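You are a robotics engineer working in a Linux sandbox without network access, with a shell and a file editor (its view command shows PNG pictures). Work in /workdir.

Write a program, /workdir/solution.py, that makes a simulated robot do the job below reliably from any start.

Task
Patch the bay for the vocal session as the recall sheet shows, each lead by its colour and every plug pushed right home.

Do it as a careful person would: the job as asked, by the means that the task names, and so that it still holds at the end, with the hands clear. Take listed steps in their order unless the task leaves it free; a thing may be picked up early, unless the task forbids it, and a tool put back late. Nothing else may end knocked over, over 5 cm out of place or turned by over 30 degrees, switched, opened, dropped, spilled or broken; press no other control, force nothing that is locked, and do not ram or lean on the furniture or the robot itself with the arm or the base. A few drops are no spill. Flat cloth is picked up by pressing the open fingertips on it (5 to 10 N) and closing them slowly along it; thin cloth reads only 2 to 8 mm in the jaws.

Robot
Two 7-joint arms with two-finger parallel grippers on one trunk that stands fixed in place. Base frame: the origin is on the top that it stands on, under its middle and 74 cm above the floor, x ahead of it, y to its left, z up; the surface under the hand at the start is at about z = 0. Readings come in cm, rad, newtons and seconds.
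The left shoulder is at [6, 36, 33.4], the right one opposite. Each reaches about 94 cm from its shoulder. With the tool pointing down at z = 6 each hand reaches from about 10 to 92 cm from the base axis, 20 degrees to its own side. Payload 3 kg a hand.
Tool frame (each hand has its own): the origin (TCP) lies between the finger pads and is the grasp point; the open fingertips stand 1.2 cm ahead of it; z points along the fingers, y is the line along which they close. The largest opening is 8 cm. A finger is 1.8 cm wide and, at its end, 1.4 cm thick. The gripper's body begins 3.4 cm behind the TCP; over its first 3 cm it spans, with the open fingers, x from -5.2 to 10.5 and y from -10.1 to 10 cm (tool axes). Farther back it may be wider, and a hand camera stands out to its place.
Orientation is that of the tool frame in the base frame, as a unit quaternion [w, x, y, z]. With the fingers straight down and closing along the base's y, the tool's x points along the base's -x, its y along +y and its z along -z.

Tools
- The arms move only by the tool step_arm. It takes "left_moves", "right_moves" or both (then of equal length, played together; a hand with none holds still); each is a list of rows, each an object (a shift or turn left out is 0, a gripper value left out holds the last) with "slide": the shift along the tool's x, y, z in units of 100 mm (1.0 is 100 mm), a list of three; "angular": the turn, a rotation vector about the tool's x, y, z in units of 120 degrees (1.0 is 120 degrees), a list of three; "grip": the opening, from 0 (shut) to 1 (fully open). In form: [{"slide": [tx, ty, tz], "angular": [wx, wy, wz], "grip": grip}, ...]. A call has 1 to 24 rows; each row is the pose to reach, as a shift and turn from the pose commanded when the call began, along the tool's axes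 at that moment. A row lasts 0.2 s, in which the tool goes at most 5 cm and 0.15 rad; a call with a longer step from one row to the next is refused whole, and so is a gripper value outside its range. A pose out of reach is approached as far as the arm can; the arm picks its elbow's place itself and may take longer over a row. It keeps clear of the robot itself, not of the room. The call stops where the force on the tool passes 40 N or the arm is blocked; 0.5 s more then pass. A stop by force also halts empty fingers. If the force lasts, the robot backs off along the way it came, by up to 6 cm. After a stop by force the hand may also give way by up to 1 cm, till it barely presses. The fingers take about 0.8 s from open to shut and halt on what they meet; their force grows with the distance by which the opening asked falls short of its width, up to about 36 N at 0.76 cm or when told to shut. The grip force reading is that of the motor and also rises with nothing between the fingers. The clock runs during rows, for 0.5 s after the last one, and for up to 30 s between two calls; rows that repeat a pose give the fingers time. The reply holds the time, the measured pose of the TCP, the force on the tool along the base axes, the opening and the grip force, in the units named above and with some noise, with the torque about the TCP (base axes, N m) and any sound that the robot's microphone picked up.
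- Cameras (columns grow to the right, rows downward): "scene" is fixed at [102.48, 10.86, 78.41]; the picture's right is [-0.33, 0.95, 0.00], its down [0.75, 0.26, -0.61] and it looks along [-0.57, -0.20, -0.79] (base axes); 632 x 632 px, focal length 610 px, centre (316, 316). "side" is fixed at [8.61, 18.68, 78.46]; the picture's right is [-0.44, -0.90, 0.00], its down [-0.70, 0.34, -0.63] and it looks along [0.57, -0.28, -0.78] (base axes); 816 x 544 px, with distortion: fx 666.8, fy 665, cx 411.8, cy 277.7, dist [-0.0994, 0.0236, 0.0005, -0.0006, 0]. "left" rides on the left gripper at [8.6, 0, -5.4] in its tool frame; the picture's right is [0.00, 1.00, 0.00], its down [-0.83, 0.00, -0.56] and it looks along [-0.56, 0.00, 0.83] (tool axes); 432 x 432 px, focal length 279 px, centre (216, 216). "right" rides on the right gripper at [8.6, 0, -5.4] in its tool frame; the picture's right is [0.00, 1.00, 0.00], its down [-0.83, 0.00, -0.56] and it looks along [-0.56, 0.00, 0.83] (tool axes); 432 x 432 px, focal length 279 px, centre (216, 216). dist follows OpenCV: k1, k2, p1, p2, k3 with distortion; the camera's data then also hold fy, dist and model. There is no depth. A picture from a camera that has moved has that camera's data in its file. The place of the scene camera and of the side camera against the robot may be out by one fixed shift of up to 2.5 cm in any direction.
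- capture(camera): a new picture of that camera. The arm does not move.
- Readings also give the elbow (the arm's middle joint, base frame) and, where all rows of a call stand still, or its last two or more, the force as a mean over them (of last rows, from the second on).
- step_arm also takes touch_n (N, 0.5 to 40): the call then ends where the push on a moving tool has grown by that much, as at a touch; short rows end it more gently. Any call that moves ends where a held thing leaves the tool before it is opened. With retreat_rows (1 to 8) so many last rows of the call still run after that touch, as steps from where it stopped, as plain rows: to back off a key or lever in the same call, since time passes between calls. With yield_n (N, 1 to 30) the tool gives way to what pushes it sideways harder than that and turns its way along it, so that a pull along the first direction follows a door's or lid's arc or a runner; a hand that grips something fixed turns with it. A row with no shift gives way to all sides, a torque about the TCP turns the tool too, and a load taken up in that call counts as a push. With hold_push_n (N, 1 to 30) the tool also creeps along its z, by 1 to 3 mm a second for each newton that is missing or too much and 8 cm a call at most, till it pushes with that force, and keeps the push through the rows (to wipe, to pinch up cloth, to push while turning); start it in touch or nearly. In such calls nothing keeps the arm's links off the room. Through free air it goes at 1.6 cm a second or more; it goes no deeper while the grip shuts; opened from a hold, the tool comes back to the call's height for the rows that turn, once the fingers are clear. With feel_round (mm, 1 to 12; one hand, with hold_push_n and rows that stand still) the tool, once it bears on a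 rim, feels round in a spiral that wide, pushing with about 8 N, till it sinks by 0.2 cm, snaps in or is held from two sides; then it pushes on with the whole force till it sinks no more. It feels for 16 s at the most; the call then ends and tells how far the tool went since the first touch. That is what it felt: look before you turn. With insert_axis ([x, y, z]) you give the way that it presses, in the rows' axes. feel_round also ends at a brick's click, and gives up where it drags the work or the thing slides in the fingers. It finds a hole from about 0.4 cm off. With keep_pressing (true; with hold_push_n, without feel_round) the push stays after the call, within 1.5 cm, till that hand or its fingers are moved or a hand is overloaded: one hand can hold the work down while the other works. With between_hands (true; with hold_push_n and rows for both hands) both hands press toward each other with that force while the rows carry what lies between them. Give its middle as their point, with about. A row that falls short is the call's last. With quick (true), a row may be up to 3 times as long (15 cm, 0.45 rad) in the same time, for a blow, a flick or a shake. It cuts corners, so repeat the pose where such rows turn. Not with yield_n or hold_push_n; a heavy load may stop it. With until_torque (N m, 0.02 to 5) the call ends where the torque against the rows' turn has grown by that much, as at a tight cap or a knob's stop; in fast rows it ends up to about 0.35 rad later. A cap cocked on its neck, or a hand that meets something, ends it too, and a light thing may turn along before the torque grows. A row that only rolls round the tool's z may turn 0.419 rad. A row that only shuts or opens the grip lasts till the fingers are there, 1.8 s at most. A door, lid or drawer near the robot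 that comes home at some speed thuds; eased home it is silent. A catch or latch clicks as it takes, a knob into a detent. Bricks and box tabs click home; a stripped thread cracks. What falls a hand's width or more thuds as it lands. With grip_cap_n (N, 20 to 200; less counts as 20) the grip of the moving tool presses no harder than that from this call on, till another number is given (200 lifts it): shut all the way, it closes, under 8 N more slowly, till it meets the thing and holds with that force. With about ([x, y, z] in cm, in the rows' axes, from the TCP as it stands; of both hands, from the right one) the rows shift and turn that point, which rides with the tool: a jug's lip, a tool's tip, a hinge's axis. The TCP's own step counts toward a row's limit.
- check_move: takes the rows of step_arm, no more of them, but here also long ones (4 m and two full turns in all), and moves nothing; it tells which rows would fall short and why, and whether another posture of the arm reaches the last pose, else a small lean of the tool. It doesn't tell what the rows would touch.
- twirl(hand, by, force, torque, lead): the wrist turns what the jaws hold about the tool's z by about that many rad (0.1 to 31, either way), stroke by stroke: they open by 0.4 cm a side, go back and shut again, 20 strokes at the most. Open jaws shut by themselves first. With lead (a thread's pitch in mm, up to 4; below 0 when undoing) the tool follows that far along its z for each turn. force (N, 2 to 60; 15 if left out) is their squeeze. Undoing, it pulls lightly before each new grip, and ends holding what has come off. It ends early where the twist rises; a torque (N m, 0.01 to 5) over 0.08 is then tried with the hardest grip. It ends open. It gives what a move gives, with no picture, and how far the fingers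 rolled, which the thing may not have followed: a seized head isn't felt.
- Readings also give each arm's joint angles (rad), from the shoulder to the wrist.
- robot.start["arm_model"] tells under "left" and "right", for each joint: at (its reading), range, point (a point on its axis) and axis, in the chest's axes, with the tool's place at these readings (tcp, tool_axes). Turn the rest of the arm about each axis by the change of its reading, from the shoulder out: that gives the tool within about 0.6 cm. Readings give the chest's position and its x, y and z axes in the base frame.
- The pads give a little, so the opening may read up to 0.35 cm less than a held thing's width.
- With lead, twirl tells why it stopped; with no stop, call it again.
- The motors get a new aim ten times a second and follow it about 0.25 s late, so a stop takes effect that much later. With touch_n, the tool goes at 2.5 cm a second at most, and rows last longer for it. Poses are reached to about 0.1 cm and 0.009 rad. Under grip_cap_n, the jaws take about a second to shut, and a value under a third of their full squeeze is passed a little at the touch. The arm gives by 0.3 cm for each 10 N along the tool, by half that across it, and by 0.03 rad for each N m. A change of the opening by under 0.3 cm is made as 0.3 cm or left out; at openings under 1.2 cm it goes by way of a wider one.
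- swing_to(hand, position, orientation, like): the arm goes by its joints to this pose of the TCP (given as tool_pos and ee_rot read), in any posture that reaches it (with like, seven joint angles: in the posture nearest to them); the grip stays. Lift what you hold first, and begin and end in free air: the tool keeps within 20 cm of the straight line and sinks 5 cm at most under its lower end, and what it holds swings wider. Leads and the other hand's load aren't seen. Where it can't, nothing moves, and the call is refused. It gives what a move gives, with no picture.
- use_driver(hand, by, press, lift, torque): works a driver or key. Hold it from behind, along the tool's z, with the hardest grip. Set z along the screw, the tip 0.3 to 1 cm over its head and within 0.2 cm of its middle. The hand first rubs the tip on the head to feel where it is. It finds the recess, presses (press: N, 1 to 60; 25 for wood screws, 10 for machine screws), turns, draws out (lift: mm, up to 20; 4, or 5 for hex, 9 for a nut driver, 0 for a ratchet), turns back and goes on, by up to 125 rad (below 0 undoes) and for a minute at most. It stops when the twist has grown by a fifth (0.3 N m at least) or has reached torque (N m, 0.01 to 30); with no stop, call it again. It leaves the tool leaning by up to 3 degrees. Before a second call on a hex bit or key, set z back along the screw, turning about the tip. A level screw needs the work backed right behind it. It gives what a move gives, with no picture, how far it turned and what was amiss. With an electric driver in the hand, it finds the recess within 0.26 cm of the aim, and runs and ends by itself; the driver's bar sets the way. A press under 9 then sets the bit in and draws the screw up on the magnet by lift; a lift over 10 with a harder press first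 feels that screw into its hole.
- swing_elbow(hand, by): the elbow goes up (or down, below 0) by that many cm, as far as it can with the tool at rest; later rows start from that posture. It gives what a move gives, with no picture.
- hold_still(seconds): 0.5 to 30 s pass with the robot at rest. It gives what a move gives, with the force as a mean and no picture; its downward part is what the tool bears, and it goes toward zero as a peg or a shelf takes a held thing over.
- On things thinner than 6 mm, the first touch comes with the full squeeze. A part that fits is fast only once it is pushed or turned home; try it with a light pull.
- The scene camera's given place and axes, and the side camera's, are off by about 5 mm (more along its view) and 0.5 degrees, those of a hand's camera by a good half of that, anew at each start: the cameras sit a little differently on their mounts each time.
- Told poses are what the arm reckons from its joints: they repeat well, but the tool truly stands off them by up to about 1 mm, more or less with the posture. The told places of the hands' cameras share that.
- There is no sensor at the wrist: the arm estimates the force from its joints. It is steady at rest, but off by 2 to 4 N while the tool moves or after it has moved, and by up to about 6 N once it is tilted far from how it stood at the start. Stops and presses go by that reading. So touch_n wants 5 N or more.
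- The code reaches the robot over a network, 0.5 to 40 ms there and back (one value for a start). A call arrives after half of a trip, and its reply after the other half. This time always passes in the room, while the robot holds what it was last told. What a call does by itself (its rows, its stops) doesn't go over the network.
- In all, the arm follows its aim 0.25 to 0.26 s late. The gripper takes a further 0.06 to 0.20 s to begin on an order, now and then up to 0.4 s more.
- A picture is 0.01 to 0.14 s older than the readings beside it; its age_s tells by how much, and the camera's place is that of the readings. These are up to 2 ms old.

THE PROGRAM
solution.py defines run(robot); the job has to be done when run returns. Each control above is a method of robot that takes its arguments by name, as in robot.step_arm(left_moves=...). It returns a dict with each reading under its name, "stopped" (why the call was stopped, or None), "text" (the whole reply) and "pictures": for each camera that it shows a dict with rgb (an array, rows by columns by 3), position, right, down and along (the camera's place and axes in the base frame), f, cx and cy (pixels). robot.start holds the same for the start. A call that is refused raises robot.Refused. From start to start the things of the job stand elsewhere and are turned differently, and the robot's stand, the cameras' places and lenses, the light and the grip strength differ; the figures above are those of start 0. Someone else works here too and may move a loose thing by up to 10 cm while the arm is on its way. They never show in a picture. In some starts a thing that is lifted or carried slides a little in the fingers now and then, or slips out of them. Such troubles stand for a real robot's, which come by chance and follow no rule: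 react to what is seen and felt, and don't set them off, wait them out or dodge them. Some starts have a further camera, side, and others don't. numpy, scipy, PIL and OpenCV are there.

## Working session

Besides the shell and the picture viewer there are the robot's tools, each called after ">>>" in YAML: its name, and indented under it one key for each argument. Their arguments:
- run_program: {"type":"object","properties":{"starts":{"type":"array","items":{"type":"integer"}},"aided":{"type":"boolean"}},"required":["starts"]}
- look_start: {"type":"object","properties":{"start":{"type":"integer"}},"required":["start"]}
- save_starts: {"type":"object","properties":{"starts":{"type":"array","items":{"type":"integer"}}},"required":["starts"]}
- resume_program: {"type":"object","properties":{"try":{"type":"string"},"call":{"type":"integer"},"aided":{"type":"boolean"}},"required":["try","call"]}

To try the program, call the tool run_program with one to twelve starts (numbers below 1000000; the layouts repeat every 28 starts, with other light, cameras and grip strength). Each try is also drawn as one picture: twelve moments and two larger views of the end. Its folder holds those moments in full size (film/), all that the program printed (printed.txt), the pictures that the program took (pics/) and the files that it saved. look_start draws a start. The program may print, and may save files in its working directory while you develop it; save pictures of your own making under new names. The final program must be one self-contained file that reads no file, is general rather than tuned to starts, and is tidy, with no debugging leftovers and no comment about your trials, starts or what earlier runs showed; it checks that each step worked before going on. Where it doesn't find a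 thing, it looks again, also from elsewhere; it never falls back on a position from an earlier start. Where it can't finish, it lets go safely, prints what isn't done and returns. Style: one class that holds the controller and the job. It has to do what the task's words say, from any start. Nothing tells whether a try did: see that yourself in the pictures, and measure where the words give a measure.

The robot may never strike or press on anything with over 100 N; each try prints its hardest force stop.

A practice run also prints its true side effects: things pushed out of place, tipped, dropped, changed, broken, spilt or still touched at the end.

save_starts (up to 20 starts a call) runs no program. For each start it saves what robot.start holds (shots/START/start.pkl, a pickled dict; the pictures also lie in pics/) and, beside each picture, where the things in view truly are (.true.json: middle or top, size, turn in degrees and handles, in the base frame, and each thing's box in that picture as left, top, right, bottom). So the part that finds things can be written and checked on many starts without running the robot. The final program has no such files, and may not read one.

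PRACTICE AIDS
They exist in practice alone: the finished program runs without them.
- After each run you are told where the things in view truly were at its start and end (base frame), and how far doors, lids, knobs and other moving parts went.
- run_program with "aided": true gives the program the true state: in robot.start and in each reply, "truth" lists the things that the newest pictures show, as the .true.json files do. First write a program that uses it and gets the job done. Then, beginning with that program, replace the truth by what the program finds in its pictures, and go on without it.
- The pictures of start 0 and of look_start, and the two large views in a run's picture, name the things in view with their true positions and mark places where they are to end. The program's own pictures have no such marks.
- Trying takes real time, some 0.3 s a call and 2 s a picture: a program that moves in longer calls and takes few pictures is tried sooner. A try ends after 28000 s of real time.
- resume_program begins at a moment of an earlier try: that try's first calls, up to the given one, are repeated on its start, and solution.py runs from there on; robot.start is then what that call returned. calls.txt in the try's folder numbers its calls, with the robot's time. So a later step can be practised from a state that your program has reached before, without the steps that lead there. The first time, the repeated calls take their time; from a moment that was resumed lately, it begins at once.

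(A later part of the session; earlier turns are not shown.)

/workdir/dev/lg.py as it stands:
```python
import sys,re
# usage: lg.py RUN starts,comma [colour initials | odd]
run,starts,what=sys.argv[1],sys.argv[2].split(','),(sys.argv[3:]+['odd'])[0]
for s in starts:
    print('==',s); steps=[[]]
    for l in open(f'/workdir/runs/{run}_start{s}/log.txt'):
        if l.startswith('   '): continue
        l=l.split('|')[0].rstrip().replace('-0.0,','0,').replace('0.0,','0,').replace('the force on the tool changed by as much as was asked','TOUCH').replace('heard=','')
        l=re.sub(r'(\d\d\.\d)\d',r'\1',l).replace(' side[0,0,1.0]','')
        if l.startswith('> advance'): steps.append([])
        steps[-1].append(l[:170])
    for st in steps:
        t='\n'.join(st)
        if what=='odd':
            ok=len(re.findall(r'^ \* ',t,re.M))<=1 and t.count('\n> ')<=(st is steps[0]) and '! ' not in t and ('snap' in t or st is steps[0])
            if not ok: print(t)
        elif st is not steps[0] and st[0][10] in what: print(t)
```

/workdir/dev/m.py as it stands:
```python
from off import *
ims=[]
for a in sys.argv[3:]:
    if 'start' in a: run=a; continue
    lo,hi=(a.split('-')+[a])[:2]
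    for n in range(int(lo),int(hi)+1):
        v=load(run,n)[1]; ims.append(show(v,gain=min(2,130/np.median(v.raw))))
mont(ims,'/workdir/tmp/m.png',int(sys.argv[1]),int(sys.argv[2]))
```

>>> run_program:
  starts: [1,3,4,5,7,8,12,13,19,22,23,26]
  aided: true

```text
start 1: the program ran to its end; ended at 772 s after 447 calls; force stops 0; side effects: none; picture: runs/018_start1/film.png
truly, at the start (base frame, cm): green jack lead middle [58.4, 1.1, 0.4]; green jack plug middle [60.5, -8.7, 0.7], turned -179.0 degrees; green jack plug middle [56.5, -8.7, 0.7], turned -179.0 degrees; red jack lead middle [34.9, -9.0, 0.4]; red jack plug middle [33.7, -19.0, 0.7], turned 162.0 degrees; red jack plug middle [29.9, -17.7, 0.7], turned 162.0 degrees; yellow jack lead middle [72.6, -14.0, 0.4]; yellow jack plug middle [78.8, -21.8, 0.7], turned -153.0 degrees; yellow jack plug middle [75.2, -23.6, 0.7], turned -153.0 degrees; purple jack lead middle [31.2, 10.9, 0.3]; purple jack plug middle [33.8, 1.3, 0.7], turned -176.0 degrees; purple jack plug middle [29.9, 1.0, 0.7], turned -176.0 degrees; orange jack lead middle [50.2, 1.2, 0.4]; orange jack plug middle [52.3, -8.6, 0.7], turned -180.0 degrees; orange jack plug middle [48.3, -8.6, 0.7], turned -180.0 degrees; white jack lead middle [67.2, 0.6, 0.4]
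truly, at the end (base frame, cm): green jack lead middle [58.5, -23.7, 13.9]; green jack plug middle [62.9, -23.1, 5.4], turned -121.0 degrees; green jack plug middle [53.6, -18.9, 5.4], turned 3.0 degrees; red jack lead middle [62.1, -22.1, 14.9]; red jack plug middle [62.9, -18.9, 5.4], turned -77.0 degrees; red jack plug middle [59.8, -23.1, 5.4], turned -76.0 degrees; yellow jack lead middle [52.1, -22.5, 9.2]; yellow jack plug middle [56.7, -18.9, 5.4], turned -2.0 degrees; yellow jack plug middle [56.6, -23.1, 5.4], turned -24.0 degrees; purple jack lead middle [58.3, -23.0, 13.9]; purple jack plug middle [53.5, -23.1, 5.4], turned 24.0 degrees; purple jack plug middle [59.8, -18.9, 5.4], turned 3.0 degrees; orange jack lead middle [46.1, -25.4, 10.5]; orange jack plug middle [44.2, -18.9, 5.4], turned 1.0 degrees; orange jack plug middle [50.5, -23.1, 5.4], turned 39.0 degrees; white jack lead middle [44.8, -24.7, 11.2]
Done: the bay is patched as the recall sheet shows.

start 3: the program ran to its end; ended at 1060 s after 573 calls; force stops 0; side effects: none; picture: runs/018_start3/film.png
truly, at the start (base frame, cm): green jack lead middle [56.3, -5.8, 0.4]; green jack plug middle [58.1, -15.6, 0.7], turned 179.0 degrees; green jack plug middle [54.1, -15.5, 0.7], turned 179.0 degrees; red jack lead middle [33.5, -15.5, 0.4]; red jack plug middle [32.7, -25.4, 0.7], turned 164.0 degrees; red jack plug middle [28.9, -24.4, 0.7], turned 164.0 degrees; yellow jack lead middle [78.5, -8.1, 0.4]; yellow jack plug middle [75.8, -17.7, 0.7], turned 153.0 degrees; yellow jack plug middle [72.2, -15.9, 0.7], turned 153.0 degrees; purple jack lead middle [32.9, 1.2, 0.4]; purple jack plug middle [31.7, -8.8, 0.7], turned 162.0 degrees; purple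 jack plug middle [27.9, -7.5, 0.7], turned 162.0 degrees; orange jack lead middle [44.6, -4.3, 0.4]; orange jack plug middle [48.1, -13.7, 0.7], turned -171.0 degrees; orange jack plug middle [44.2, -14.3, 0.7], turned -171.0 degrees; white jack lead middle [65.9, -0.7, 0.4]
truly, at the end (base frame, cm): green jack lead middle [57.6, -27.2, 14.7]; green jack plug middle [53.6, -23.9, 5.4], turned 4.0 degrees; green jack plug middle [62.9, -28.1, 5.4], turned -4.0 degrees; red jack lead middle [62.6, -29.9, 8.9]; red jack plug middle [62.8, -23.9, 5.4], turned -84.0 degrees; red jack plug middle [59.7, -28.1, 5.4], turned -80.0 degrees; yellow jack lead middle [56.6, -26.4, 15.1]; yellow jack plug middle [56.6, -23.9, 5.4], turned -66.0 degrees; yellow jack plug middle [56.7, -28.1, 5.4], turned -71.0 degrees; purple jack lead middle [57.9, -28.9, 14.0]; purple jack plug middle [53.5, -28.1, 5.4], turned 25.0 degrees; purple jack plug middle [59.7, -23.9, 5.4], turned 3.0 degrees; orange jack lead middle [45.6, -30.2, 10.7]; orange jack plug middle [44.2, -23.9, 5.4], turned -1.0 degrees; orange jack plug middle [50.5, -28.1, 5.4], turned 35.0 degrees; white jack lead middle [45.3, -26.6, 14.9]
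Setback: the plug would not go home
Done: the bay is patched as the recall sheet shows.

start 4: the program ran to its end; ended at 862 s after 506 calls; force stops 1, the hardest at 40 N; side effects: none; picture: runs/018_start4/film.png
truly, at the start (base frame, cm): green jack lead middle [61.8, -5.1, 0.4]; green jack plug middle [61.0, -15.1, 0.7], turned 164.0 degrees; green jack plug middle [57.2, -14.0, 0.7], turned 164.0 degrees; red jack lead middle [45.5, 1.1, 1.0]; red jack plug middle [38.2, -5.1, 0.7], turned -44.0 degrees; red jack plug middle [36.5, -1.9, 0.8], turned -77.0 degrees; yellow jack lead middle [69.6, -2.5, 0.4]; yellow jack plug middle [76.5, -9.7, 0.7], turned -147.0 degrees; yellow jack plug middle [73.1, -11.8, 0.7], turned -147.0 degrees; purple jack lead middle [25.8, -8.2, 0.4]; purple jack plug middle [29.9, -17.3, 0.7], turned -167.0 degrees; purple jack plug middle [26.0, -18.2, 0.7], turned -167.0 degrees; orange jack lead middle [47.1, -0.2, 0.4]; orange jack plug middle [53.9, -7.6, 0.7], turned -150.0 degrees; orange jack plug middle [50.1, -9.8, 0.7], turned -151.0 degrees; white jack lead middle [78.9, -15.9, 0.4]
truly, at the end (base frame, cm): green jack lead middle [57.9, -27.7, 14.0]; green jack plug middle [62.9, -28.1, 5.4], turned -127.0 degrees; green jack plug middle [53.6, -23.9, 5.4], turned 3.0 degrees; red jack lead middle [63.9, -28.5, 7.9]; red jack plug middle [62.9, -23.9, 5.4], turned -171.0 degrees; red jack plug middle [59.8, -28.1, 5.5], turned -180.0 degrees; yellow jack lead middle [56.1, -26.7, 15.1]; yellow jack plug middle [56.7, -23.9, 5.4], turned -77.0 degrees; yellow jack plug middle [56.7, -28.1, 5.4], turned -79.0 degrees; purple jack lead middle [58.1, -28.8, 14.0]; purple jack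 plug middle [53.5, -28.1, 5.4], turned 25.0 degrees; purple jack plug middle [59.8, -23.9, 5.4], turned -1.0 degrees; orange jack lead middle [45.7, -30.2, 10.6]; orange jack plug middle [44.2, -23.9, 5.4], turned 3.0 degrees; orange jack plug middle [50.5, -28.1, 5.4], turned 39.0 degrees; white jack lead middle [45.3, -26.5, 14.9]
Setback: the fingers met something on the way to the plug
Setback: the arm fell short
Done: the bay is patched as the recall sheet shows.

start 5: the program ran to its end; ended at 899 s after 507 calls; force stops 0; side effects: none; picture: runs/018_start5/film.png
truly, at the start (base frame, cm): green jack lead middle [57.4, 4.9, 0.4]; green jack plug middle [58.4, -4.7, 0.7], turned 173.0 degrees; green jack plug middle [54.5, -4.8, 0.7], turned 174.0 degrees; red jack lead middle [39.2, 0.1, 0.4]; red jack plug middle [40.6, -9.8, 0.7], turned 177.0 degrees; red jack plug middle [36.6, -9.6, 0.7], turned 177.0 degrees; yellow jack lead middle [74.2, -1.9, 0.4]; yellow jack plug middle [80.8, -9.5, 0.7], turned -151.0 degrees; yellow jack plug middle [77.3, -11.4, 0.7], turned -151.0 degrees; purple jack lead middle [29.6, -0.2, 0.4]; purple jack plug middle [31.3, -10.0, 0.7], turned 179.0 degrees; purple jack plug middle [27.3, -9.9, 0.7], turned 179.0 degrees; orange jack lead middle [48.7, 4.4, 0.4]; orange jack plug middle [49.7, -5.5, 0.7], turned 175.0 degrees; orange jack plug middle [45.8, -5.1, 0.7], turned 175.0 degrees; white jack lead middle [64.8, 4.0, 0.4]
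truly, at the end (base frame, cm): green jack lead middle [58.2, -20.2, 14.8]; green jack plug middle [53.6, -18.9, 5.4], turned 0.0 degrees; green jack plug middle [62.9, -23.1, 5.4], turned -123.0 degrees; red jack lead middle [61.0, -21.9, 12.4]; red jack plug middle [62.8, -18.9, 5.4], turned -80.0 degrees; red jack plug middle [59.7, -23.1, 5.4], turned -89.0 degrees; yellow jack lead middle [52.3, -21.3, 12.2]; yellow jack plug middle [56.7, -18.9, 5.4], turned -80.0 degrees; yellow jack plug middle [56.6, -23.1, 5.4], turned -85.0 degrees; purple jack lead middle [56.6, -22.6, 9.5]; purple jack plug middle [53.6, -23.1, 5.4], turned 22.0 degrees; purple jack plug middle [59.8, -18.9, 5.4], turned 1.0 degrees; orange jack lead middle [46.6, -24.6, 10.1]; orange jack plug middle [50.5, -23.1, 5.4], turned -102.0 degrees; orange jack plug middle [44.2, -18.9, 5.4], turned 4.0 degrees; white jack lead middle [44.6, -24.7, 11.4]
Setback: the plug would not go home
Done: the bay is patched as the recall sheet shows.

start 7: the program ran to its end; ended at 886 s after 509 calls; force stops 0; side effects: none; picture: runs/018_start7/film.png
truly, at the start (base frame, cm): green jack lead middle [57.0, 2.6, 0.4]; green jack plug middle [58.9, -7.2, 0.7], turned 180.0 degrees; green jack plug middle [54.9, -7.2, 0.7], turned 180.0 degrees; red jack lead middle [39.8, 0.4, 0.4]; red jack plug middle [39.9, -9.5, 0.7], turned 169.0 degrees; red jack plug middle [36.0, -8.8, 0.7], turned 169.0 degrees; yellow jack lead middle [71.3, -8.3, 0.4]; yellow jack plug middle [77.3, -16.3, 0.7], turned -155.0 degrees; yellow jack plug middle [73.7, -18.0, 0.7], turned -155.0 degrees; purple jack lead middle [32.5, 5.6, 0.4]; purple jack plug middle [30.8, -4.3, 0.7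], turned 159.0 degrees; purple jack plug middle [27.1, -2.8, 0.7], turned 159.0 degrees; orange jack lead middle [47.1, 5.7, 0.4]; orange jack plug middle [50.4, -3.8, 0.7], turned -172.0 degrees; orange jack plug middle [46.4, -4.3, 0.7], turned -172.0 degrees; white jack lead middle [66.5, -0.6, 0.7]
truly, at the end (base frame, cm): green jack lead middle [58.1, -21.3, 14.9]; green jack plug middle [53.6, -18.9, 5.4], turned 6.0 degrees; green jack plug middle [62.9, -23.1, 5.4], turned -16.0 degrees; red jack lead middle [59.5, -20.9, 14.3]; red jack plug middle [62.8, -18.9, 5.4], turned -79.0 degrees; red jack plug middle [59.8, -23.1, 5.4], turned -79.0 degrees; yellow jack lead middle [52.0, -22.7, 9.4]; yellow jack plug middle [56.7, -18.9, 5.4], turned 3.0 degrees; yellow jack plug middle [56.6, -23.1, 5.4], turned -25.0 degrees; purple jack lead middle [57.1, -22.8, 14.8]; purple jack plug middle [53.5, -23.1, 5.4], turned 24.0 degrees; purple jack plug middle [59.7, -18.9, 5.4], turned -1.0 degrees; orange jack lead middle [45.5, -25.2, 10.9]; orange jack plug middle [44.2, -18.9, 5.4], turned 0.0 degrees; orange jack plug middle [50.4, -23.1, 5.4], turned 27.0 degrees; white jack lead middle [45.1, -23.0, 13.4]
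Setback: no plug is in the fingers
Done: the bay is patched as the recall sheet shows.

start 8: the program ran to its end; ended at 743 s after 431 calls; force stops 0; side effects: none; picture: runs/018_start8/film.png
truly, at the start (base frame, cm): green jack lead middle [60.5, -0.2, 0.4]; green jack plug middle [60.5, -10.1, 0.7], turned 168.0 degrees; green jack plug middle [56.6, -9.3, 0.7], turned 169.0 degrees; red jack lead middle [36.4, 0.7, 0.4]; red jack plug middle [39.5, -8.8, 0.7], turned -174.0 degrees; red jack plug middle [35.5, -9.3, 0.7], turned -173.0 degrees; yellow jack lead middle [74.9, -9.2, 0.4]; yellow jack plug middle [78.8, -18.4, 0.7], turned -168.0 degrees; yellow jack plug middle [74.9, -19.3, 0.7], turned -168.0 degrees; purple jack lead middle [27.6, -0.8, 0.4]; purple jack plug middle [29.6, -10.6, 0.7], turned -180.0 degrees; purple jack plug middle [25.6, -10.7, 0.7], turned -180.0 degrees; orange jack lead middle [49.7, 1.8, 0.4]; orange jack plug middle [52.4, -7.8, 0.7], turned -176.0 degrees; orange jack plug middle [48.4, -8.1, 0.7], turned -176.0 degrees; white jack lead middle [66.5, 1.7, 0.4]
truly, at the end (base frame, cm): green jack lead middle [58.1, -21.3, 14.9]; green jack plug middle [53.6, -18.9, 5.4], turned 11.0 degrees; green jack plug middle [62.9, -23.1, 5.4], turned -13.0 degrees; red jack lead middle [59.6, -21.2, 14.3]; red jack plug middle [62.8, -18.9, 5.4], turned -82.0 degrees; red jack plug middle [59.8, -23.1, 5.4], turned -90.0 degrees; yellow jack lead middle [52.0, -22.6, 9.3]; yellow jack plug middle [56.7, -18.9, 5.4], turned 1.0 degrees; yellow jack plug middle [56.6, -23.1, 5.4], turned -22.0 degrees; purple jack lead middle [57.1, -23.0, 14.7]; purple jack plug middle [53.5, -23.1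, 5.4], turned 25.0 degrees; purple jack plug middle [59.7, -18.9, 5.4], turned -1.0 degrees; orange jack lead middle [45.6, -25.2, 10.8]; orange jack plug middle [44.2, -18.9, 5.4], turned 3.0 degrees; orange jack plug middle [50.5, -23.1, 5.4], turned 37.0 degrees; white jack lead middle [46.4, -22.2, 14.4]
Done: the bay is patched as the recall sheet shows.

start 12: the program ran to its end; ended at 834 s after 480 calls; force stops 0; side effects: none; picture: runs/018_start12/film.png
truly, at the start (base frame, cm): green jack lead middle [55.7, 0.7, 0.4]; green jack plug middle [58.9, -8.7, 0.7], turned -173.0 degrees; green jack plug middle [54.9, -9.2, 0.7], turned -173.0 degrees; red jack lead middle [39.4, 1.5, 0.4]; red jack plug middle [39.4, -8.4, 0.7], turned 169.0 degrees; red jack plug middle [35.5, -7.7, 0.7], turned 167.0 degrees; yellow jack lead middle [78.5, -3.9, 0.4]; yellow jack plug middle [77.6, -13.8, 0.7], turned 163.0 degrees; yellow jack plug middle [73.7, -12.7, 0.7], turned 163.0 degrees; purple jack lead middle [32.2, -3.1, 0.4]; purple jack plug middle [30.0, -12.8, 0.7], turned 156.0 degrees; purple jack plug middle [26.3, -11.2, 0.7], turned 156.0 degrees; orange jack lead middle [47.8, -0.5, 0.4]; orange jack plug middle [49.6, -10.3, 0.7], turned 179.0 degrees; orange jack plug middle [45.6, -10.3, 0.7], turned 179.0 degrees; white jack lead middle [69.4, 2.5, 0.4]
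truly, at the end (base frame, cm): green jack lead middle [57.5, -23.2, 13.9]; green jack plug middle [62.9, -23.1, 5.4], turned -132.0 degrees; green jack plug middle [53.6, -18.9, 5.4], turned 0.0 degrees; red jack lead middle [60.8, -21.1, 15.1]; red jack plug middle [62.9, -18.9, 5.4], turned -85.0 degrees; red jack plug middle [59.8, -23.1, 5.4], turned -90.0 degrees; yellow jack lead middle [56.4, -21.7, 15.1]; yellow jack plug middle [56.7, -18.9, 5.4], turned -64.0 degrees; yellow jack plug middle [56.7, -23.1, 5.4], turned -71.0 degrees; purple jack lead middle [57.7, -22.2, 14.9]; purple jack plug middle [53.5, -23.1, 5.4], turned 24.0 degrees; purple jack plug middle [59.7, -18.9, 5.4], turned 3.0 degrees; orange jack lead middle [45.7, -25.3, 10.6]; orange jack plug middle [44.2, -18.9, 5.4], turned -1.0 degrees; orange jack plug middle [50.5, -23.1, 5.4], turned 37.0 degrees; white jack lead middle [46.4, -22.2, 14.5]
Setback: the arm fell short
Done: the bay is patched as the recall sheet shows.

start 13: the program ran to its end; ended at 1723 s after 1020 calls; force stops 1, the hardest at 40 N; side effects: none; picture: runs/018_start13/film.png
truly, at the start (base frame, cm): green jack lead middle [63.4, 2.3, 0.6]; green jack plug middle [59.5, -6.5, 0.7], turned 146.0 degrees; green jack plug middle [58.0, -5.8, 0.7], turned 156.0 degrees; red jack lead middle [36.1, 3.8, 0.4]; red jack plug middle [39.8, -5.3, 0.7], turned -169.0 degrees; red jack plug middle [36.9, -6.0, 0.7], turned -164.0 degrees; yellow jack lead middle [83.0, 1.7, 0.4]; yellow jack plug middle [78.9, -7.4, 0.7], turned 144.0 degrees; yellow jack plug middle [75.6, -5.0, 0.7], turned 144.0 degrees; purple jack lead middle [32.5, -6.3, 0.4]; purple jack plug middle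 [34.2, -16.2, 0.7], turned 179.0 degrees; purple jack plug middle [30.2, -16.0, 0.7], turned 178.0 degrees; orange jack lead middle [44.7, 0.1, 0.4]; orange jack plug middle [48.2, -9.3, 0.7], turned -171.0 degrees; orange jack plug middle [44.3, -9.9, 0.7], turned -171.0 degrees; white jack lead middle [67.6, 0.4, 0.5]
truly, at the end (base frame, cm): green jack lead middle [58.0, -21.4, 15.0]; green jack plug middle [53.6, -18.9, 5.4], turned 3.0 degrees; green jack plug middle [62.8, -23.1, 5.4], turned -42.0 degrees; red jack lead middle [59.8, -22.0, 14.5]; red jack plug middle [62.8, -18.9, 5.4], turned -77.0 degrees; red jack plug middle [59.8, -23.1, 5.4], turned -80.0 degrees; yellow jack lead middle [57.8, -20.8, 14.7]; yellow jack plug middle [56.6, -23.1, 5.4], turned 42.0 degrees; yellow jack plug middle [56.7, -18.9, 5.4], turned -6.0 degrees; purple jack lead middle [58.1, -21.5, 14.7]; purple jack plug middle [53.5, -23.1, 5.4], turned 26.0 degrees; purple jack plug middle [59.7, -18.9, 5.4], turned 3.0 degrees; orange jack lead middle [45.7, -25.3, 10.8]; orange jack plug middle [44.2, -18.9, 5.4], turned 4.0 degrees; orange jack plug middle [50.5, -23.1, 5.4], turned 37.0 degrees; white jack lead middle [48.8, -15.6, 3.6]
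Setback: the arm fell short
Setback: no free way for the arm
Setback: no free way for the arm
Setback: the plug is no longer where it was seen
Setback: no free way for the arm
Setback: no free way for the arm
Setback: no free way for the arm
Setback: the plug is no longer where it was seen
Not done: these leads are not home: white

start 19: the program ran to its end; ended at 830 s after 489 calls; force stops 1, the hardest at 40 N; side effects: none; picture: runs/018_start19/film.png
truly, at the start (base frame, cm): green jack lead middle [57.3, 3.3, 0.4]; green jack plug middle [59.3, -6.5, 0.7], turned -180.0 degrees; green jack plug middle [55.3, -6.5, 0.7], turned -180.0 degrees; red jack lead middle [38.0, 3.6, 0.4]; red jack plug middle [39.7, -6.3, 0.7], turned 178.0 degrees; red jack plug middle [35.7, -6.2, 0.7], turned 178.0 degrees; yellow jack lead middle [77.1, -4.5, 0.4]; yellow jack plug middle [76.4, -14.5, 0.7], turned 165.0 degrees; yellow jack plug middle [72.6, -13.4, 0.7], turned 165.0 degrees; purple jack lead middle [27.5, 8.2, 0.3]; purple jack plug middle [31.2, -1.0, 0.7], turned -169.0 degrees; purple jack plug middle [27.3, -1.8, 0.7], turned -169.0 degrees; orange jack lead middle [49.2, 5.3, 0.4]; orange jack plug middle [49.5, -4.7, 0.7], turned 170.0 degrees; orange jack plug middle [45.6, -4.0, 0.7], turned 170.0 degrees; white jack lead middle [67.7, 5.9, 0.4]
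truly, at the end (base frame, cm): green jack lead middle [58.4, -19.8, 14.7]; green jack plug middle [53.6, -18.9, 5.4], turned 0.0 degrees; green jack plug middle [62.9, -23.1, 5.4], turned -123.0 degrees; red jack lead middle [60.4, -21.7, 15.0]; red jack plug middle [62.9, -18.9, 5.4], turned -87.0 degrees; red jack plug middle [59.8, -23.1, 5.4], turned -93.0 degrees; yellow jack lead middle [56.4, -21.7, 15.1]; yellow jack plug middle [56.7, -18.9, 5.4], turned -56.0 degrees; yellow jack plug middle [56.7, -23.1, 5.4], turned -61.0 degrees; purple jack lead middle [57.5, -22.2, 14.9]; purple jack plug middle [53.5, -23.1, 5.4], turned 26.0 degrees; purple jack plug middle [59.7, -18.9, 5.4], turned 0.0 degrees; orange jack lead middle [45.8, -25.2, 10.7]; orange jack plug middle [44.2, -18.9, 5.4], turned 4.0 degrees; orange jack plug middle [50.5, -23.1, 5.4], turned 41.0 degrees; white jack lead middle [46.2, -22.0, 14.5]
Done: the bay is patched as the recall sheet shows.

start 22: the program ran to its end; ended at 2175 s after 1253 calls; force stops 1, the hardest at 40 N; side effects: none; picture: runs/018_start22/film.png
truly, at the start (base frame, cm): green jack lead middle [56.0, 0.5, 0.4]; green jack plug middle [57.7, -9.3, 0.7], turned 178.0 degrees; green jack plug middle [53.7, -9.2, 0.7], turned 178.0 degrees; red jack lead middle [33.9, -10.7, 0.4]; red jack plug middle [32.6, -20.6, 0.7], turned 161.0 degrees; red jack plug middle [28.8, -19.3, 0.7], turned 161.0 degrees; yellow jack lead middle [77.4, 3.6, 0.4]; yellow jack plug middle [79.9, -6.1, 0.7], turned -177.0 degrees; yellow jack plug middle [75.9, -6.3, 0.7], turned -177.0 degrees; purple jack lead middle [34.6, 1.8, 0.4]; purple jack plug middle [31.5, -7.7, 0.7], turned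 150.0 degrees; purple jack plug middle [28.0, -5.8, 0.7], turned 150.0 degrees; orange jack lead middle [46.2, 1.4, 0.4]; orange jack plug middle [49.7, -8.0, 0.7], turned -171.0 degrees; orange jack plug middle [45.8, -8.6, 0.7], turned -171.0 degrees; white jack lead middle [68.1, 6.2, 0.4]
truly, at the end (base frame, cm): green jack lead middle [57.6, -23.2, 13.9]; green jack plug middle [62.9, -23.1, 5.4], turned -124.0 degrees; green jack plug middle [53.6, -18.9, 5.6], turned 3.0 degrees; red jack lead middle [61.2, -21.2, 15.1]; red jack plug middle [62.9, -18.9, 5.4], turned -95.0 degrees; red jack plug middle [59.8, -23.1, 5.4], turned -96.0 degrees; yellow jack lead middle [55.0, -22.7, 8.3]; yellow jack plug middle [56.6, -23.1, 5.4], turned 138.0 degrees; yellow jack plug middle [56.7, -18.9, 5.4], turned 2.0 degrees; purple jack lead middle [58.0, -22.4, 14.7]; purple jack plug middle [53.5, -23.1, 5.4], turned 11.0 degrees; purple jack plug middle [59.8, -18.9, 5.4], turned 1.0 degrees; orange jack lead middle [46.2, -25.3, 9.4]; orange jack plug middle [44.2, -18.9, 5.4], turned 3.0 degrees; orange jack plug middle [50.4, -23.1, 5.4], turned 28.0 degrees; white jack lead middle [47.7, -27.2, 6.6]
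Setback: no free way for the arm
Setback: the plug would not go home
Setback: the plug would not go home
Setback: the plug would not go home
Setback: no plug is in the fingers
Setback: no plug is in the fingers
Setback: the plug is no longer where it was seen
Setback: the plug is no longer where it was seen
Setback: the plug is no longer where it was seen
Setback: the plug is no longer where it was seen
Setback: the plug would not go home
Setback: the plug is no longer where it was seen
Setback: the plug is no longer where it was seen
Setback: the plug is no longer where it was seen
Setback: the plug is no longer where it was seen
Setback: the plug is no longer where it was seen
Setback: the plug is no longer where it was seen
Not done: these leads are not home: white

start 23: the program ran to its end; ended at 870 s after 478 calls; force stops 0; side effects: none; picture: runs/018_start23/film.png
truly, at the start (base frame, cm): green jack lead middle [54.7, 4.7, 0.4]; green jack plug middle [59.0, -4.3, 0.7], turned -166.0 degrees; green jack plug middle [55.2, -5.3, 0.7], turned -166.0 degrees; red jack lead middle [39.3, 7.0, 0.4]; red jack plug middle [41.9, -2.6, 0.7], turned -176.0 degrees; red jack plug middle [37.9, -2.9, 0.7], turned -176.0 degrees; yellow jack lead middle [68.7, -8.2, 1.3]; yellow jack plug middle [74.2, -16.2, 0.7], turned -155.0 degrees; yellow jack plug middle [70.6, -17.9, 0.7], turned -155.0 degrees; purple jack lead middle [29.2, -6.9, 0.4]; purple jack plug middle [30.4, -16.8, 0.7], turned 176.0 degrees; purple jack plug middle [26.4, -16.5, 0.7], turned 176.0 degrees; orange jack lead middle [45.4, 1.5, 0.4]; orange jack plug middle [49.9, -7.4, 0.7], turned -165.0 degrees; orange jack plug middle [46.0, -8.4, 0.7], turned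 -165.0 degrees; white jack lead middle [70.0, 3.2, 0.4]
truly, at the end (base frame, cm): green jack lead middle [57.6, -23.5, 13.6]; green jack plug middle [62.9, -23.1, 5.4], turned -124.0 degrees; green jack plug middle [53.6, -18.9, 5.4], turned 2.0 degrees; red jack lead middle [61.1, -21.5, 15.1]; red jack plug middle [62.9, -18.9, 5.4], turned -87.0 degrees; red jack plug middle [59.8, -23.1, 5.4], turned -92.0 degrees; yellow jack lead middle [57.7, -21.8, 14.8]; yellow jack plug middle [56.7, -18.9, 5.4], turned -83.0 degrees; yellow jack plug middle [56.7, -23.1, 5.4], turned -89.0 degrees; purple jack lead middle [58.0, -22.0, 14.8]; purple jack plug middle [53.5, -23.1, 5.4], turned 25.0 degrees; purple jack plug middle [59.8, -18.9, 5.4], turned -1.0 degrees; orange jack lead middle [45.6, -25.3, 10.8]; orange jack plug middle [44.2, -18.9, 5.4], turned 4.0 degrees; orange jack plug middle [50.5, -23.1, 5.4], turned 37.0 degrees; white jack lead middle [45.2, -21.4, 14.9]
Setback: no plug is in the fingers
Done: the bay is patched as the recall sheet shows.

start 26: the program ran to its end; ended at 3754 s after 2190 calls; force stops 0; side effects: none; picture: runs/018_start26/film.png
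truly, at the start (base frame, cm): green jack lead middle [54.9, -0.6, 0.4]; green jack plug middle [56.9, -10.4, 0.7], turned 180.0 degrees; green jack plug middle [52.9, -10.4, 0.7], turned -180.0 degrees; red jack lead middle [35.6, 1.7, 0.4]; red jack plug middle [40.9, -6.8, 0.7], turned -160.0 degrees; red jack plug middle [37.1, -8.1, 0.7], turned -160.0 degrees; yellow jack lead middle [74.0, 0.0, 0.4]; yellow jack plug middle [78.1, -9.1, 0.7], turned -167.0 degrees; yellow jack plug middle [74.2, -10.0, 0.7], turned -167.0 degrees; purple jack lead middle [33.3, -7.1, 0.4]; purple jack plug middle [33.3, -17.2, 0.7], turned 150.0 degrees; purple jack plug middle [29.8, -15.2, 0.7], turned 150.0 degrees; orange jack lead middle [48.0, 3.3, 0.4]; orange jack plug middle [49.3, -6.6, 0.7], turned 176.0 degrees; orange jack plug middle [45.3, -6.3, 0.7], turned 176.0 degrees; white jack lead middle [65.6, 6.6, 0.4]
truly, at the end (base frame, cm): green jack lead middle [57.0, -22.5, 14.6]; green jack plug middle [53.5, -18.9, 5.4], turned 10.0 degrees; green jack plug middle [62.8, -23.1, 5.4], turned -18.0 degrees; red jack lead middle [63.7, -21.9, 8.0]; red jack plug middle [59.8, -23.1, 5.4], turned 9.0 degrees; red jack plug middle [63.3, -19.2, 5.7], turned -74.0 degrees; yellow jack lead middle [54.5, -24.1, 8.0]; yellow jack plug middle [56.7, -18.9, 5.4], turned -61.0 degrees; yellow jack plug middle [56.7, -23.1, 5.4], turned -75.0 degrees; purple jack lead middle [60.7, -8.0, 3.9]; purple jack plug middle [67.6, 3.2, 1.1], turned 117.0 degrees; purple jack plug middle [59.7, -18.9, 5.4], turned 17.0 degrees; orange jack lead middle [45.8, -25.4, 10.6]; orange jack plug middle [44.2, -18.9, 5.4], turned 11.0 degrees; orange jack plug middle [50.4,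 -23.1, 5.4], turned 28.0 degrees; white jack lead middle [43.6, -15.9, 7.2]
Setback: no plug is in the fingers
Setback: the fingers met something on the way to the plug
Setback: the plug is no longer where it was seen
Setback: the plug is no longer where it was seen
Setback: no plug is in the fingers
Setback: no plug is in the fingers
Setback: no plug is in the fingers
Setback: the fingers met something on the way to the plug
Setback: the fingers met something on the way to the plug
Setback: no plug is in the fingers
Setback: the plug is no longer where it was seen
Setback: the plug is no longer where it was seen
Setback: the fingers met something on the way to the plug
Setback: the plug is no longer where it was seen
Setback: no plug is in the fingers
Setback: the plug would not go home
Setback: the plug is no longer where it was seen
Setback: the plug is no longer where it was seen
Setback: stopped in row 18 (left hand): the held thing left the tool; the commanded pose is now the measured one
Setback: the plug would not go home
Setback: no plug is in the fingers
Setback: the lead was not found
Setback: the lead was not found
Setback: the plug is no longer where it was seen
Not done: these leads are not home: red, purple, white
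```

```bash
cd /workdir/dev; python3 lg.py 018 26 odd | cut -c1-135 | head -95
```

```text
== 26
> advance yellow #39 v12
< find ([[74.3,-10.3,0.69],[-0.23,0.97,-0.0]],[[78.1,-9.44,0.69],[-0.22,0.98,-0.0]]) TRUE 78.1,-9.1,0.7/90 74.2,-10,0.7/90
< reach G(r s44 c10/0 at[74.3,-10.4,0.7]) (0, 2)
< held v15 p44(1.06,0.00,2.25) -> p45(1.04,0.03,2.22) TRUE 56.9,-6.5,3.3/17 56.7,-11.1,9.8/1
< held v16 p45(1.04,0.03,2.22) -> p45(1.03,0.03,2.23) TRUE 56.3,-14.7,3.4/9 56.7,-23.1,9.8/0
< carry S(h-80 c4 staged)
 * #66 st r (57.5,-22.9,8.40) F2 w1.28 sank (0.05,0.00,-0.76)
 * #70 st r (57.4,-22.9,7.01) F4 w1.28 sank (0.05,0.04,-1.45) snap
> advance red #101 v22
< find ([[37.1,-8.47,0.69],[-0.35,0.94,-0.0]],[[40.9,-7.11,0.69],[-0.34,0.94,-0.0]]) TRUE 40.9,-6.8,0.7/90 37.1,-8.1,0.7/90
< choose_relay G(l s90 c31/0 at[37.2,-8.5,0.7]) [[-0.26,-0.97,-0.0],[29.0,-5.97,0.71]]
< reach G(l s44 c33/0 at[37.2,-8.5,0.7]) (1, 0)
 * #116 st l (36.3,-6.29,1.85) F10 w2.00
 * #117 st l (36.3,-6.38,1.87) F11 w1.25
< held v25 p44(0.79,-0.00,2.50) -> p44(0.77,0.03,2.49) TRUE 57.7,-8.4,3.3/11 62.9,-6.9,9.8/0
< held v26 p44(0.77,0.03,2.49) -> p44(0.77,0.02,2.49) TRUE 58.0,-14.5,3.3/14 62.8,-18.9,9.8/0
< carry S(h0 c0)
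 * #127 st l (62.7,-17.7,6.49) F3 w1.25 sank (0.02,0.04,-2.64) snap
> advance red #129 v27
< find ([[58.0,-14.1,2.87],[-0.13,-0.3,0.95]]) TRUE 58.0,-14.3,3.3/16 62.9,-18.9,5.4/0
< reach G(l s44 c32/0 at[58.0,-14.1,2.9] side[0,1.0,0.3]) (0, 1)
< held v30 p44(1.01,-0.00,2.18) -> p44(1.01,0.01,2.21) TRUE 61.3,-18.5,21.6/2 62.9,-18.9,5.4/0
< held v31 p44(1.01,0.01,2.21) -> p43(0.99,0.02,2.22) TRUE 59.6,-23.1,9.8/2 62.9,-18.9,5.4/0
< carry S(h-20 c20 staged)
 * #154 st l (59.9,-22.4,8.62) F5 w1.30 sank (0.00,-0.14,-0.72)
 * #158 st l (59.9,-22.4,7.37) F3 w1.33 sank (0.01,0.01,-1.14) snap
> advance purple #160 v32
< find ([[29.5,-15.6,0.69],[0.49,0.87,0.0]],[[33.0,-17.3,0.69],[0.51,0.86,-0.0]]) TRUE 33.3,-17.1,0.7/90 29.8,-15.3,0.7/90
< choose_relay G(l s110 c16/0 at[29.5,-15.6,0.7]) [[-0.26,-0.97,-0.0],[29.0,-10.9,0.71]]
> relay purple #169 v34
< reach G(l s110 c16/0 at[29.5,-15.6,0.7])
> advance purple #211 v40
< find ([[63.9,-13.7,4.1],[-0.53,-0.57,0.63]]) TRUE 63.8,-13.9,4.3/52 59.7,-18.9,5.4/1
< reach G(l s51 c28/1 at[63.9,-13.8,4.1] side[0.4,0.5,0.8]) (0, 3)
< held v43 p51(1.15,-0.00,2.17) -> p51(1.08,0.03,2.09) TRUE 51.8,-18.2,21.7/4 59.7,-18.9,5.4/1
< held v44 p51(1.08,0.03,2.09) -> p51(1.05,0.05,2.07) TRUE 53.5,-22.9,9.8/4 59.7,-18.9,5.4/1
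< carry S(h20 c6)
 * #237 st l (52.6,-22.5,9.73) F7 w1.30  (-0.48,-0.40,-0.33)
< held v45 p51(1.05,0.05,2.07) -> p52(0.98,0.03,2.02) TRUE 53.1,-22.5,9.9/18 59.7,-18.9,5.4/1
 * #242 st l (53.0,-21.8,9.07) F8 w1.30  (0.11,0.29,-0.65)
 * #244 st l (53.3,-22.0,6.75) F4 w1.30 sank (0.07,0.09,-2.16)
!  insert failed: no plug is in the fingers
> recover  #247 v46
 * #251 sw l (54.6,-1.63,26.6) F17 w2.00
 * #256 sw l (61.9,-6.75,11.7) F9 w7.92
 * #265 sw l (31.9,44.0,44.9) F2 w8.00  thud
< inspect v52 2:0.00 3:0.00 A:0.00 B:0.00 C:0.00 TRUE off: r0.1
> advance purple #274 v53
< find ([[58.9,-17.6,5.79],[0.39,-0.6,0.7]]) TRUE 64.5,1.1,1.2/73 59.8,-18.9,5.4/0
< reach G(l s51 c25/11 at[59.0,-17.7,5.8] side[-0.7,0.3,0.6]) (0, 3)
< confirm v57 moved [[-0.23,-0.51,-0.01],[0.15,0.22,0.05]]
 * #296 st l (59.6,-19.1,9.34) F19 w2.03
!  advance failed: the fingers met something on the way to the plug
> recover  #296 v58
 * #297 st l (59.6,-19.1,9.31) F19 w2.03
< inspect v61 2:0.00 3:0.00 A:0.00 B:0.00 C:0.00 TRUE off: r0.1
> advance purple #313 v62
< find ([[59.6,-18.8,8.65],[-0.27,0.95,0.13]]) TRUE 63.5,2.4,1.7/109 59.7,-18.9,5.4/1
< choose_relay G(l s70 c8/3 at[59.6,-18.8,8.6] side[0.2,-0.1,1.0]) [[1.0,0.09,-0.0],[74.0,-6.01,0.71]]
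> relay purple #325 v66
< reach G(l s70 c8/3 at[59.6,-18.8,8.6] side[0.2,-0.1,1.0])
!  confirm failed: the plug is no longer where it was seen
> recover  #331 v67
< inspect v71 2:0.00 3:0.00 A:0.00 B:0.00 C:0.00 TRUE off: r0.1
> advance purple #352 v72
< find ([[59.7,-18.8,8.61],[-0.29,0.94,0.17]]) TRUE 63.5,2.4,1.7/109 59.7,-18.9,5.4/1
> replug purple #365 v76
< reach G(r s44 c41/14 at[59.7,-18.9,5.2] side[1.0,0,0.0]) (1, 1)
!  confirm failed: the plug is no longer where it was seen
> recover  #371 v77
< inspect v79 2:0.00 3:0.00 A:0.00 B:0.00 C:0.00 TRUE off: r0.1
> advance orange #385 v80
< find ([[52.2,-6.66,0.69],[-0.16,0.99,-0.0]],[[51.1,-5.65,1.81],[-0.32,0.94,0.12]]) TRUE 52.3,-6.4,0.7/90 50.8,-6.5,0.7/90
< choose_relay G(r s70 c49/1 at[51.1,-5.6,1.8] side[0,-0.1,1.0]) [[0,-1.0,-0.0],[47.0,-5.98,0.71]]
< reach G(r s44 c46/1 at[51.1,-5.6,1.8] side[0,-0.1,1.0]) (1, 6)
< confirm v82 moved [[-0.21,-1.18,-0.12],[-0.05,-0.02,-0.0]]
!  advance failed: no plug is in the fingers
> recover  #400 v83
< inspect v86 2:0.00 3:0.00 A:0.00 B:0.00 C:0.00 TRUE off: r0.1
> advance orange #416 v87
< find ([[50.5,-7.03,0.69],[-0.37,0.93,-0.0]],[[52.3,-6.8,0.69],[-0.17,0.98,-0.0]]) TRUE 52.3,-6.5,0.7/90 50.5,-6.7,0.7/90
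< choose_relay None None
> make_room orange #422 v89
< reach G(r s90 c0/0 at[50.6,-7.0,0.7])
> advance orange #432 v90
< find ([[54.4,-6.06,0.69],[-0.23,0.97,-0.0]],[[50.5,-7.15,0.69],[-0.28,0.96,-0.0]]) TRUE 54.3,-5.7,0.7/90 50.4,-6.8,0.7/90
< choose_relay G(r s90 c29/5 at[54.4,-6.1,0.7]) [[0.5,-0.87,-0.0],[72.5,-9.01,0.71]]
< reach G(r s44 c24/2 at[54.4,-6.1,0.7]) (1, 6)
 * #447 st r (53.9,-3.74,1.90) F13 w1.91
 * #448 st r (54.0,-3.72,1.92) F11 w1.28
< held v93 p44(0.76,0.00,2.53) -> p45(0.81,0.04,2.56) TRUE 44.3,-6.9,9.7/1 49.1,-8.7,3.3/12
< held v94 p45(0.81,0.04,2.56) -> p44(0.78,0.01,2.56) TRUE 44.2,-18.8,9.8/0 49.1,-14.5,3.3/14
< carry S(h0 c1)
 * #458 st r (44.2,-17.6,6.47) F3 w1.28 sank (-0.01,0.01,-2.78) snap
```

```bash
cd /workdir/dev; python3 lg.py 018 26 p | cut -c1-135 | sed -n 7,14p; grep -h "sheet_pose" ../runs/018_start*/log.txt; python3 m.py 4 390 018_start26 26 30-31 35-45 53-54
```

```text
> advance purple #184 v35
< find ([[33.4,-11.1,0.69],[0.2,0.98,0.0]],[[28.9,-11.1,0.69],[0.24,0.97,0.0]]) TRUE 33.6,-10.8,0.7/90 29.1,-10.8,0.7/90
< reach G(l s44 c10/0 at[28.9,-11.2,0.7]) (1, 1)
< held v38 p44(1.03,-0.00,2.23) -> p44(1.02,-0.01,2.22) TRUE 63.1,-7.5,5.4/19 59.7,-6.8,9.8/1
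< held v39 p44(1.02,-0.01,2.22) -> p44(1.01,-0.00,2.22) TRUE 62.4,-16.4,6.6/41 59.8,-18.9,9.8/0
< carry S(h0 c4)
 * #209 st l (59.6,-18.1,7.16) F4 w1.28 sank (-0.01,-0.06,-1.99) snap
> advance purple #211 v40
< sheet_pose [[0.0,0.87,0.49],[55.26,-35.35,0.3]] 
< sheet_pose [[0.12,0.86,0.49],[51.9,-31.83,0.32]] 
< sheet_pose [[-0.06,0.87,0.49],[45.08,-31.02,0.43]] 
< sheet_pose [[0.03,0.87,0.49],[51.02,-36.13,0.26]] 
< sheet_pose [[0.09,0.87,0.49],[54.37,-33.91,0.49]] 
< sheet_pose [[0.01,0.87,0.48],[49.7,-32.46,0.33]] 
< sheet_pose [[-0.13,0.86,0.49],[50.46,-30.63,0.38]] 
< sheet_pose [[-0.14,0.86,0.49],[54.96,-35.31,0.4]] 
< sheet_pose [[-0.04,0.87,0.5],[61.46,-40.91,0.26]] 
< sheet_pose [[0.02,0.87,0.49],[44.87,-32.75,0.37]] 
< sheet_pose [[-0.08,0.87,0.48],[57.55,-30.5,0.29]] 
< sheet_pose [[-0.21,0.85,0.49],[57.61,-32.11,0.36]] 
```

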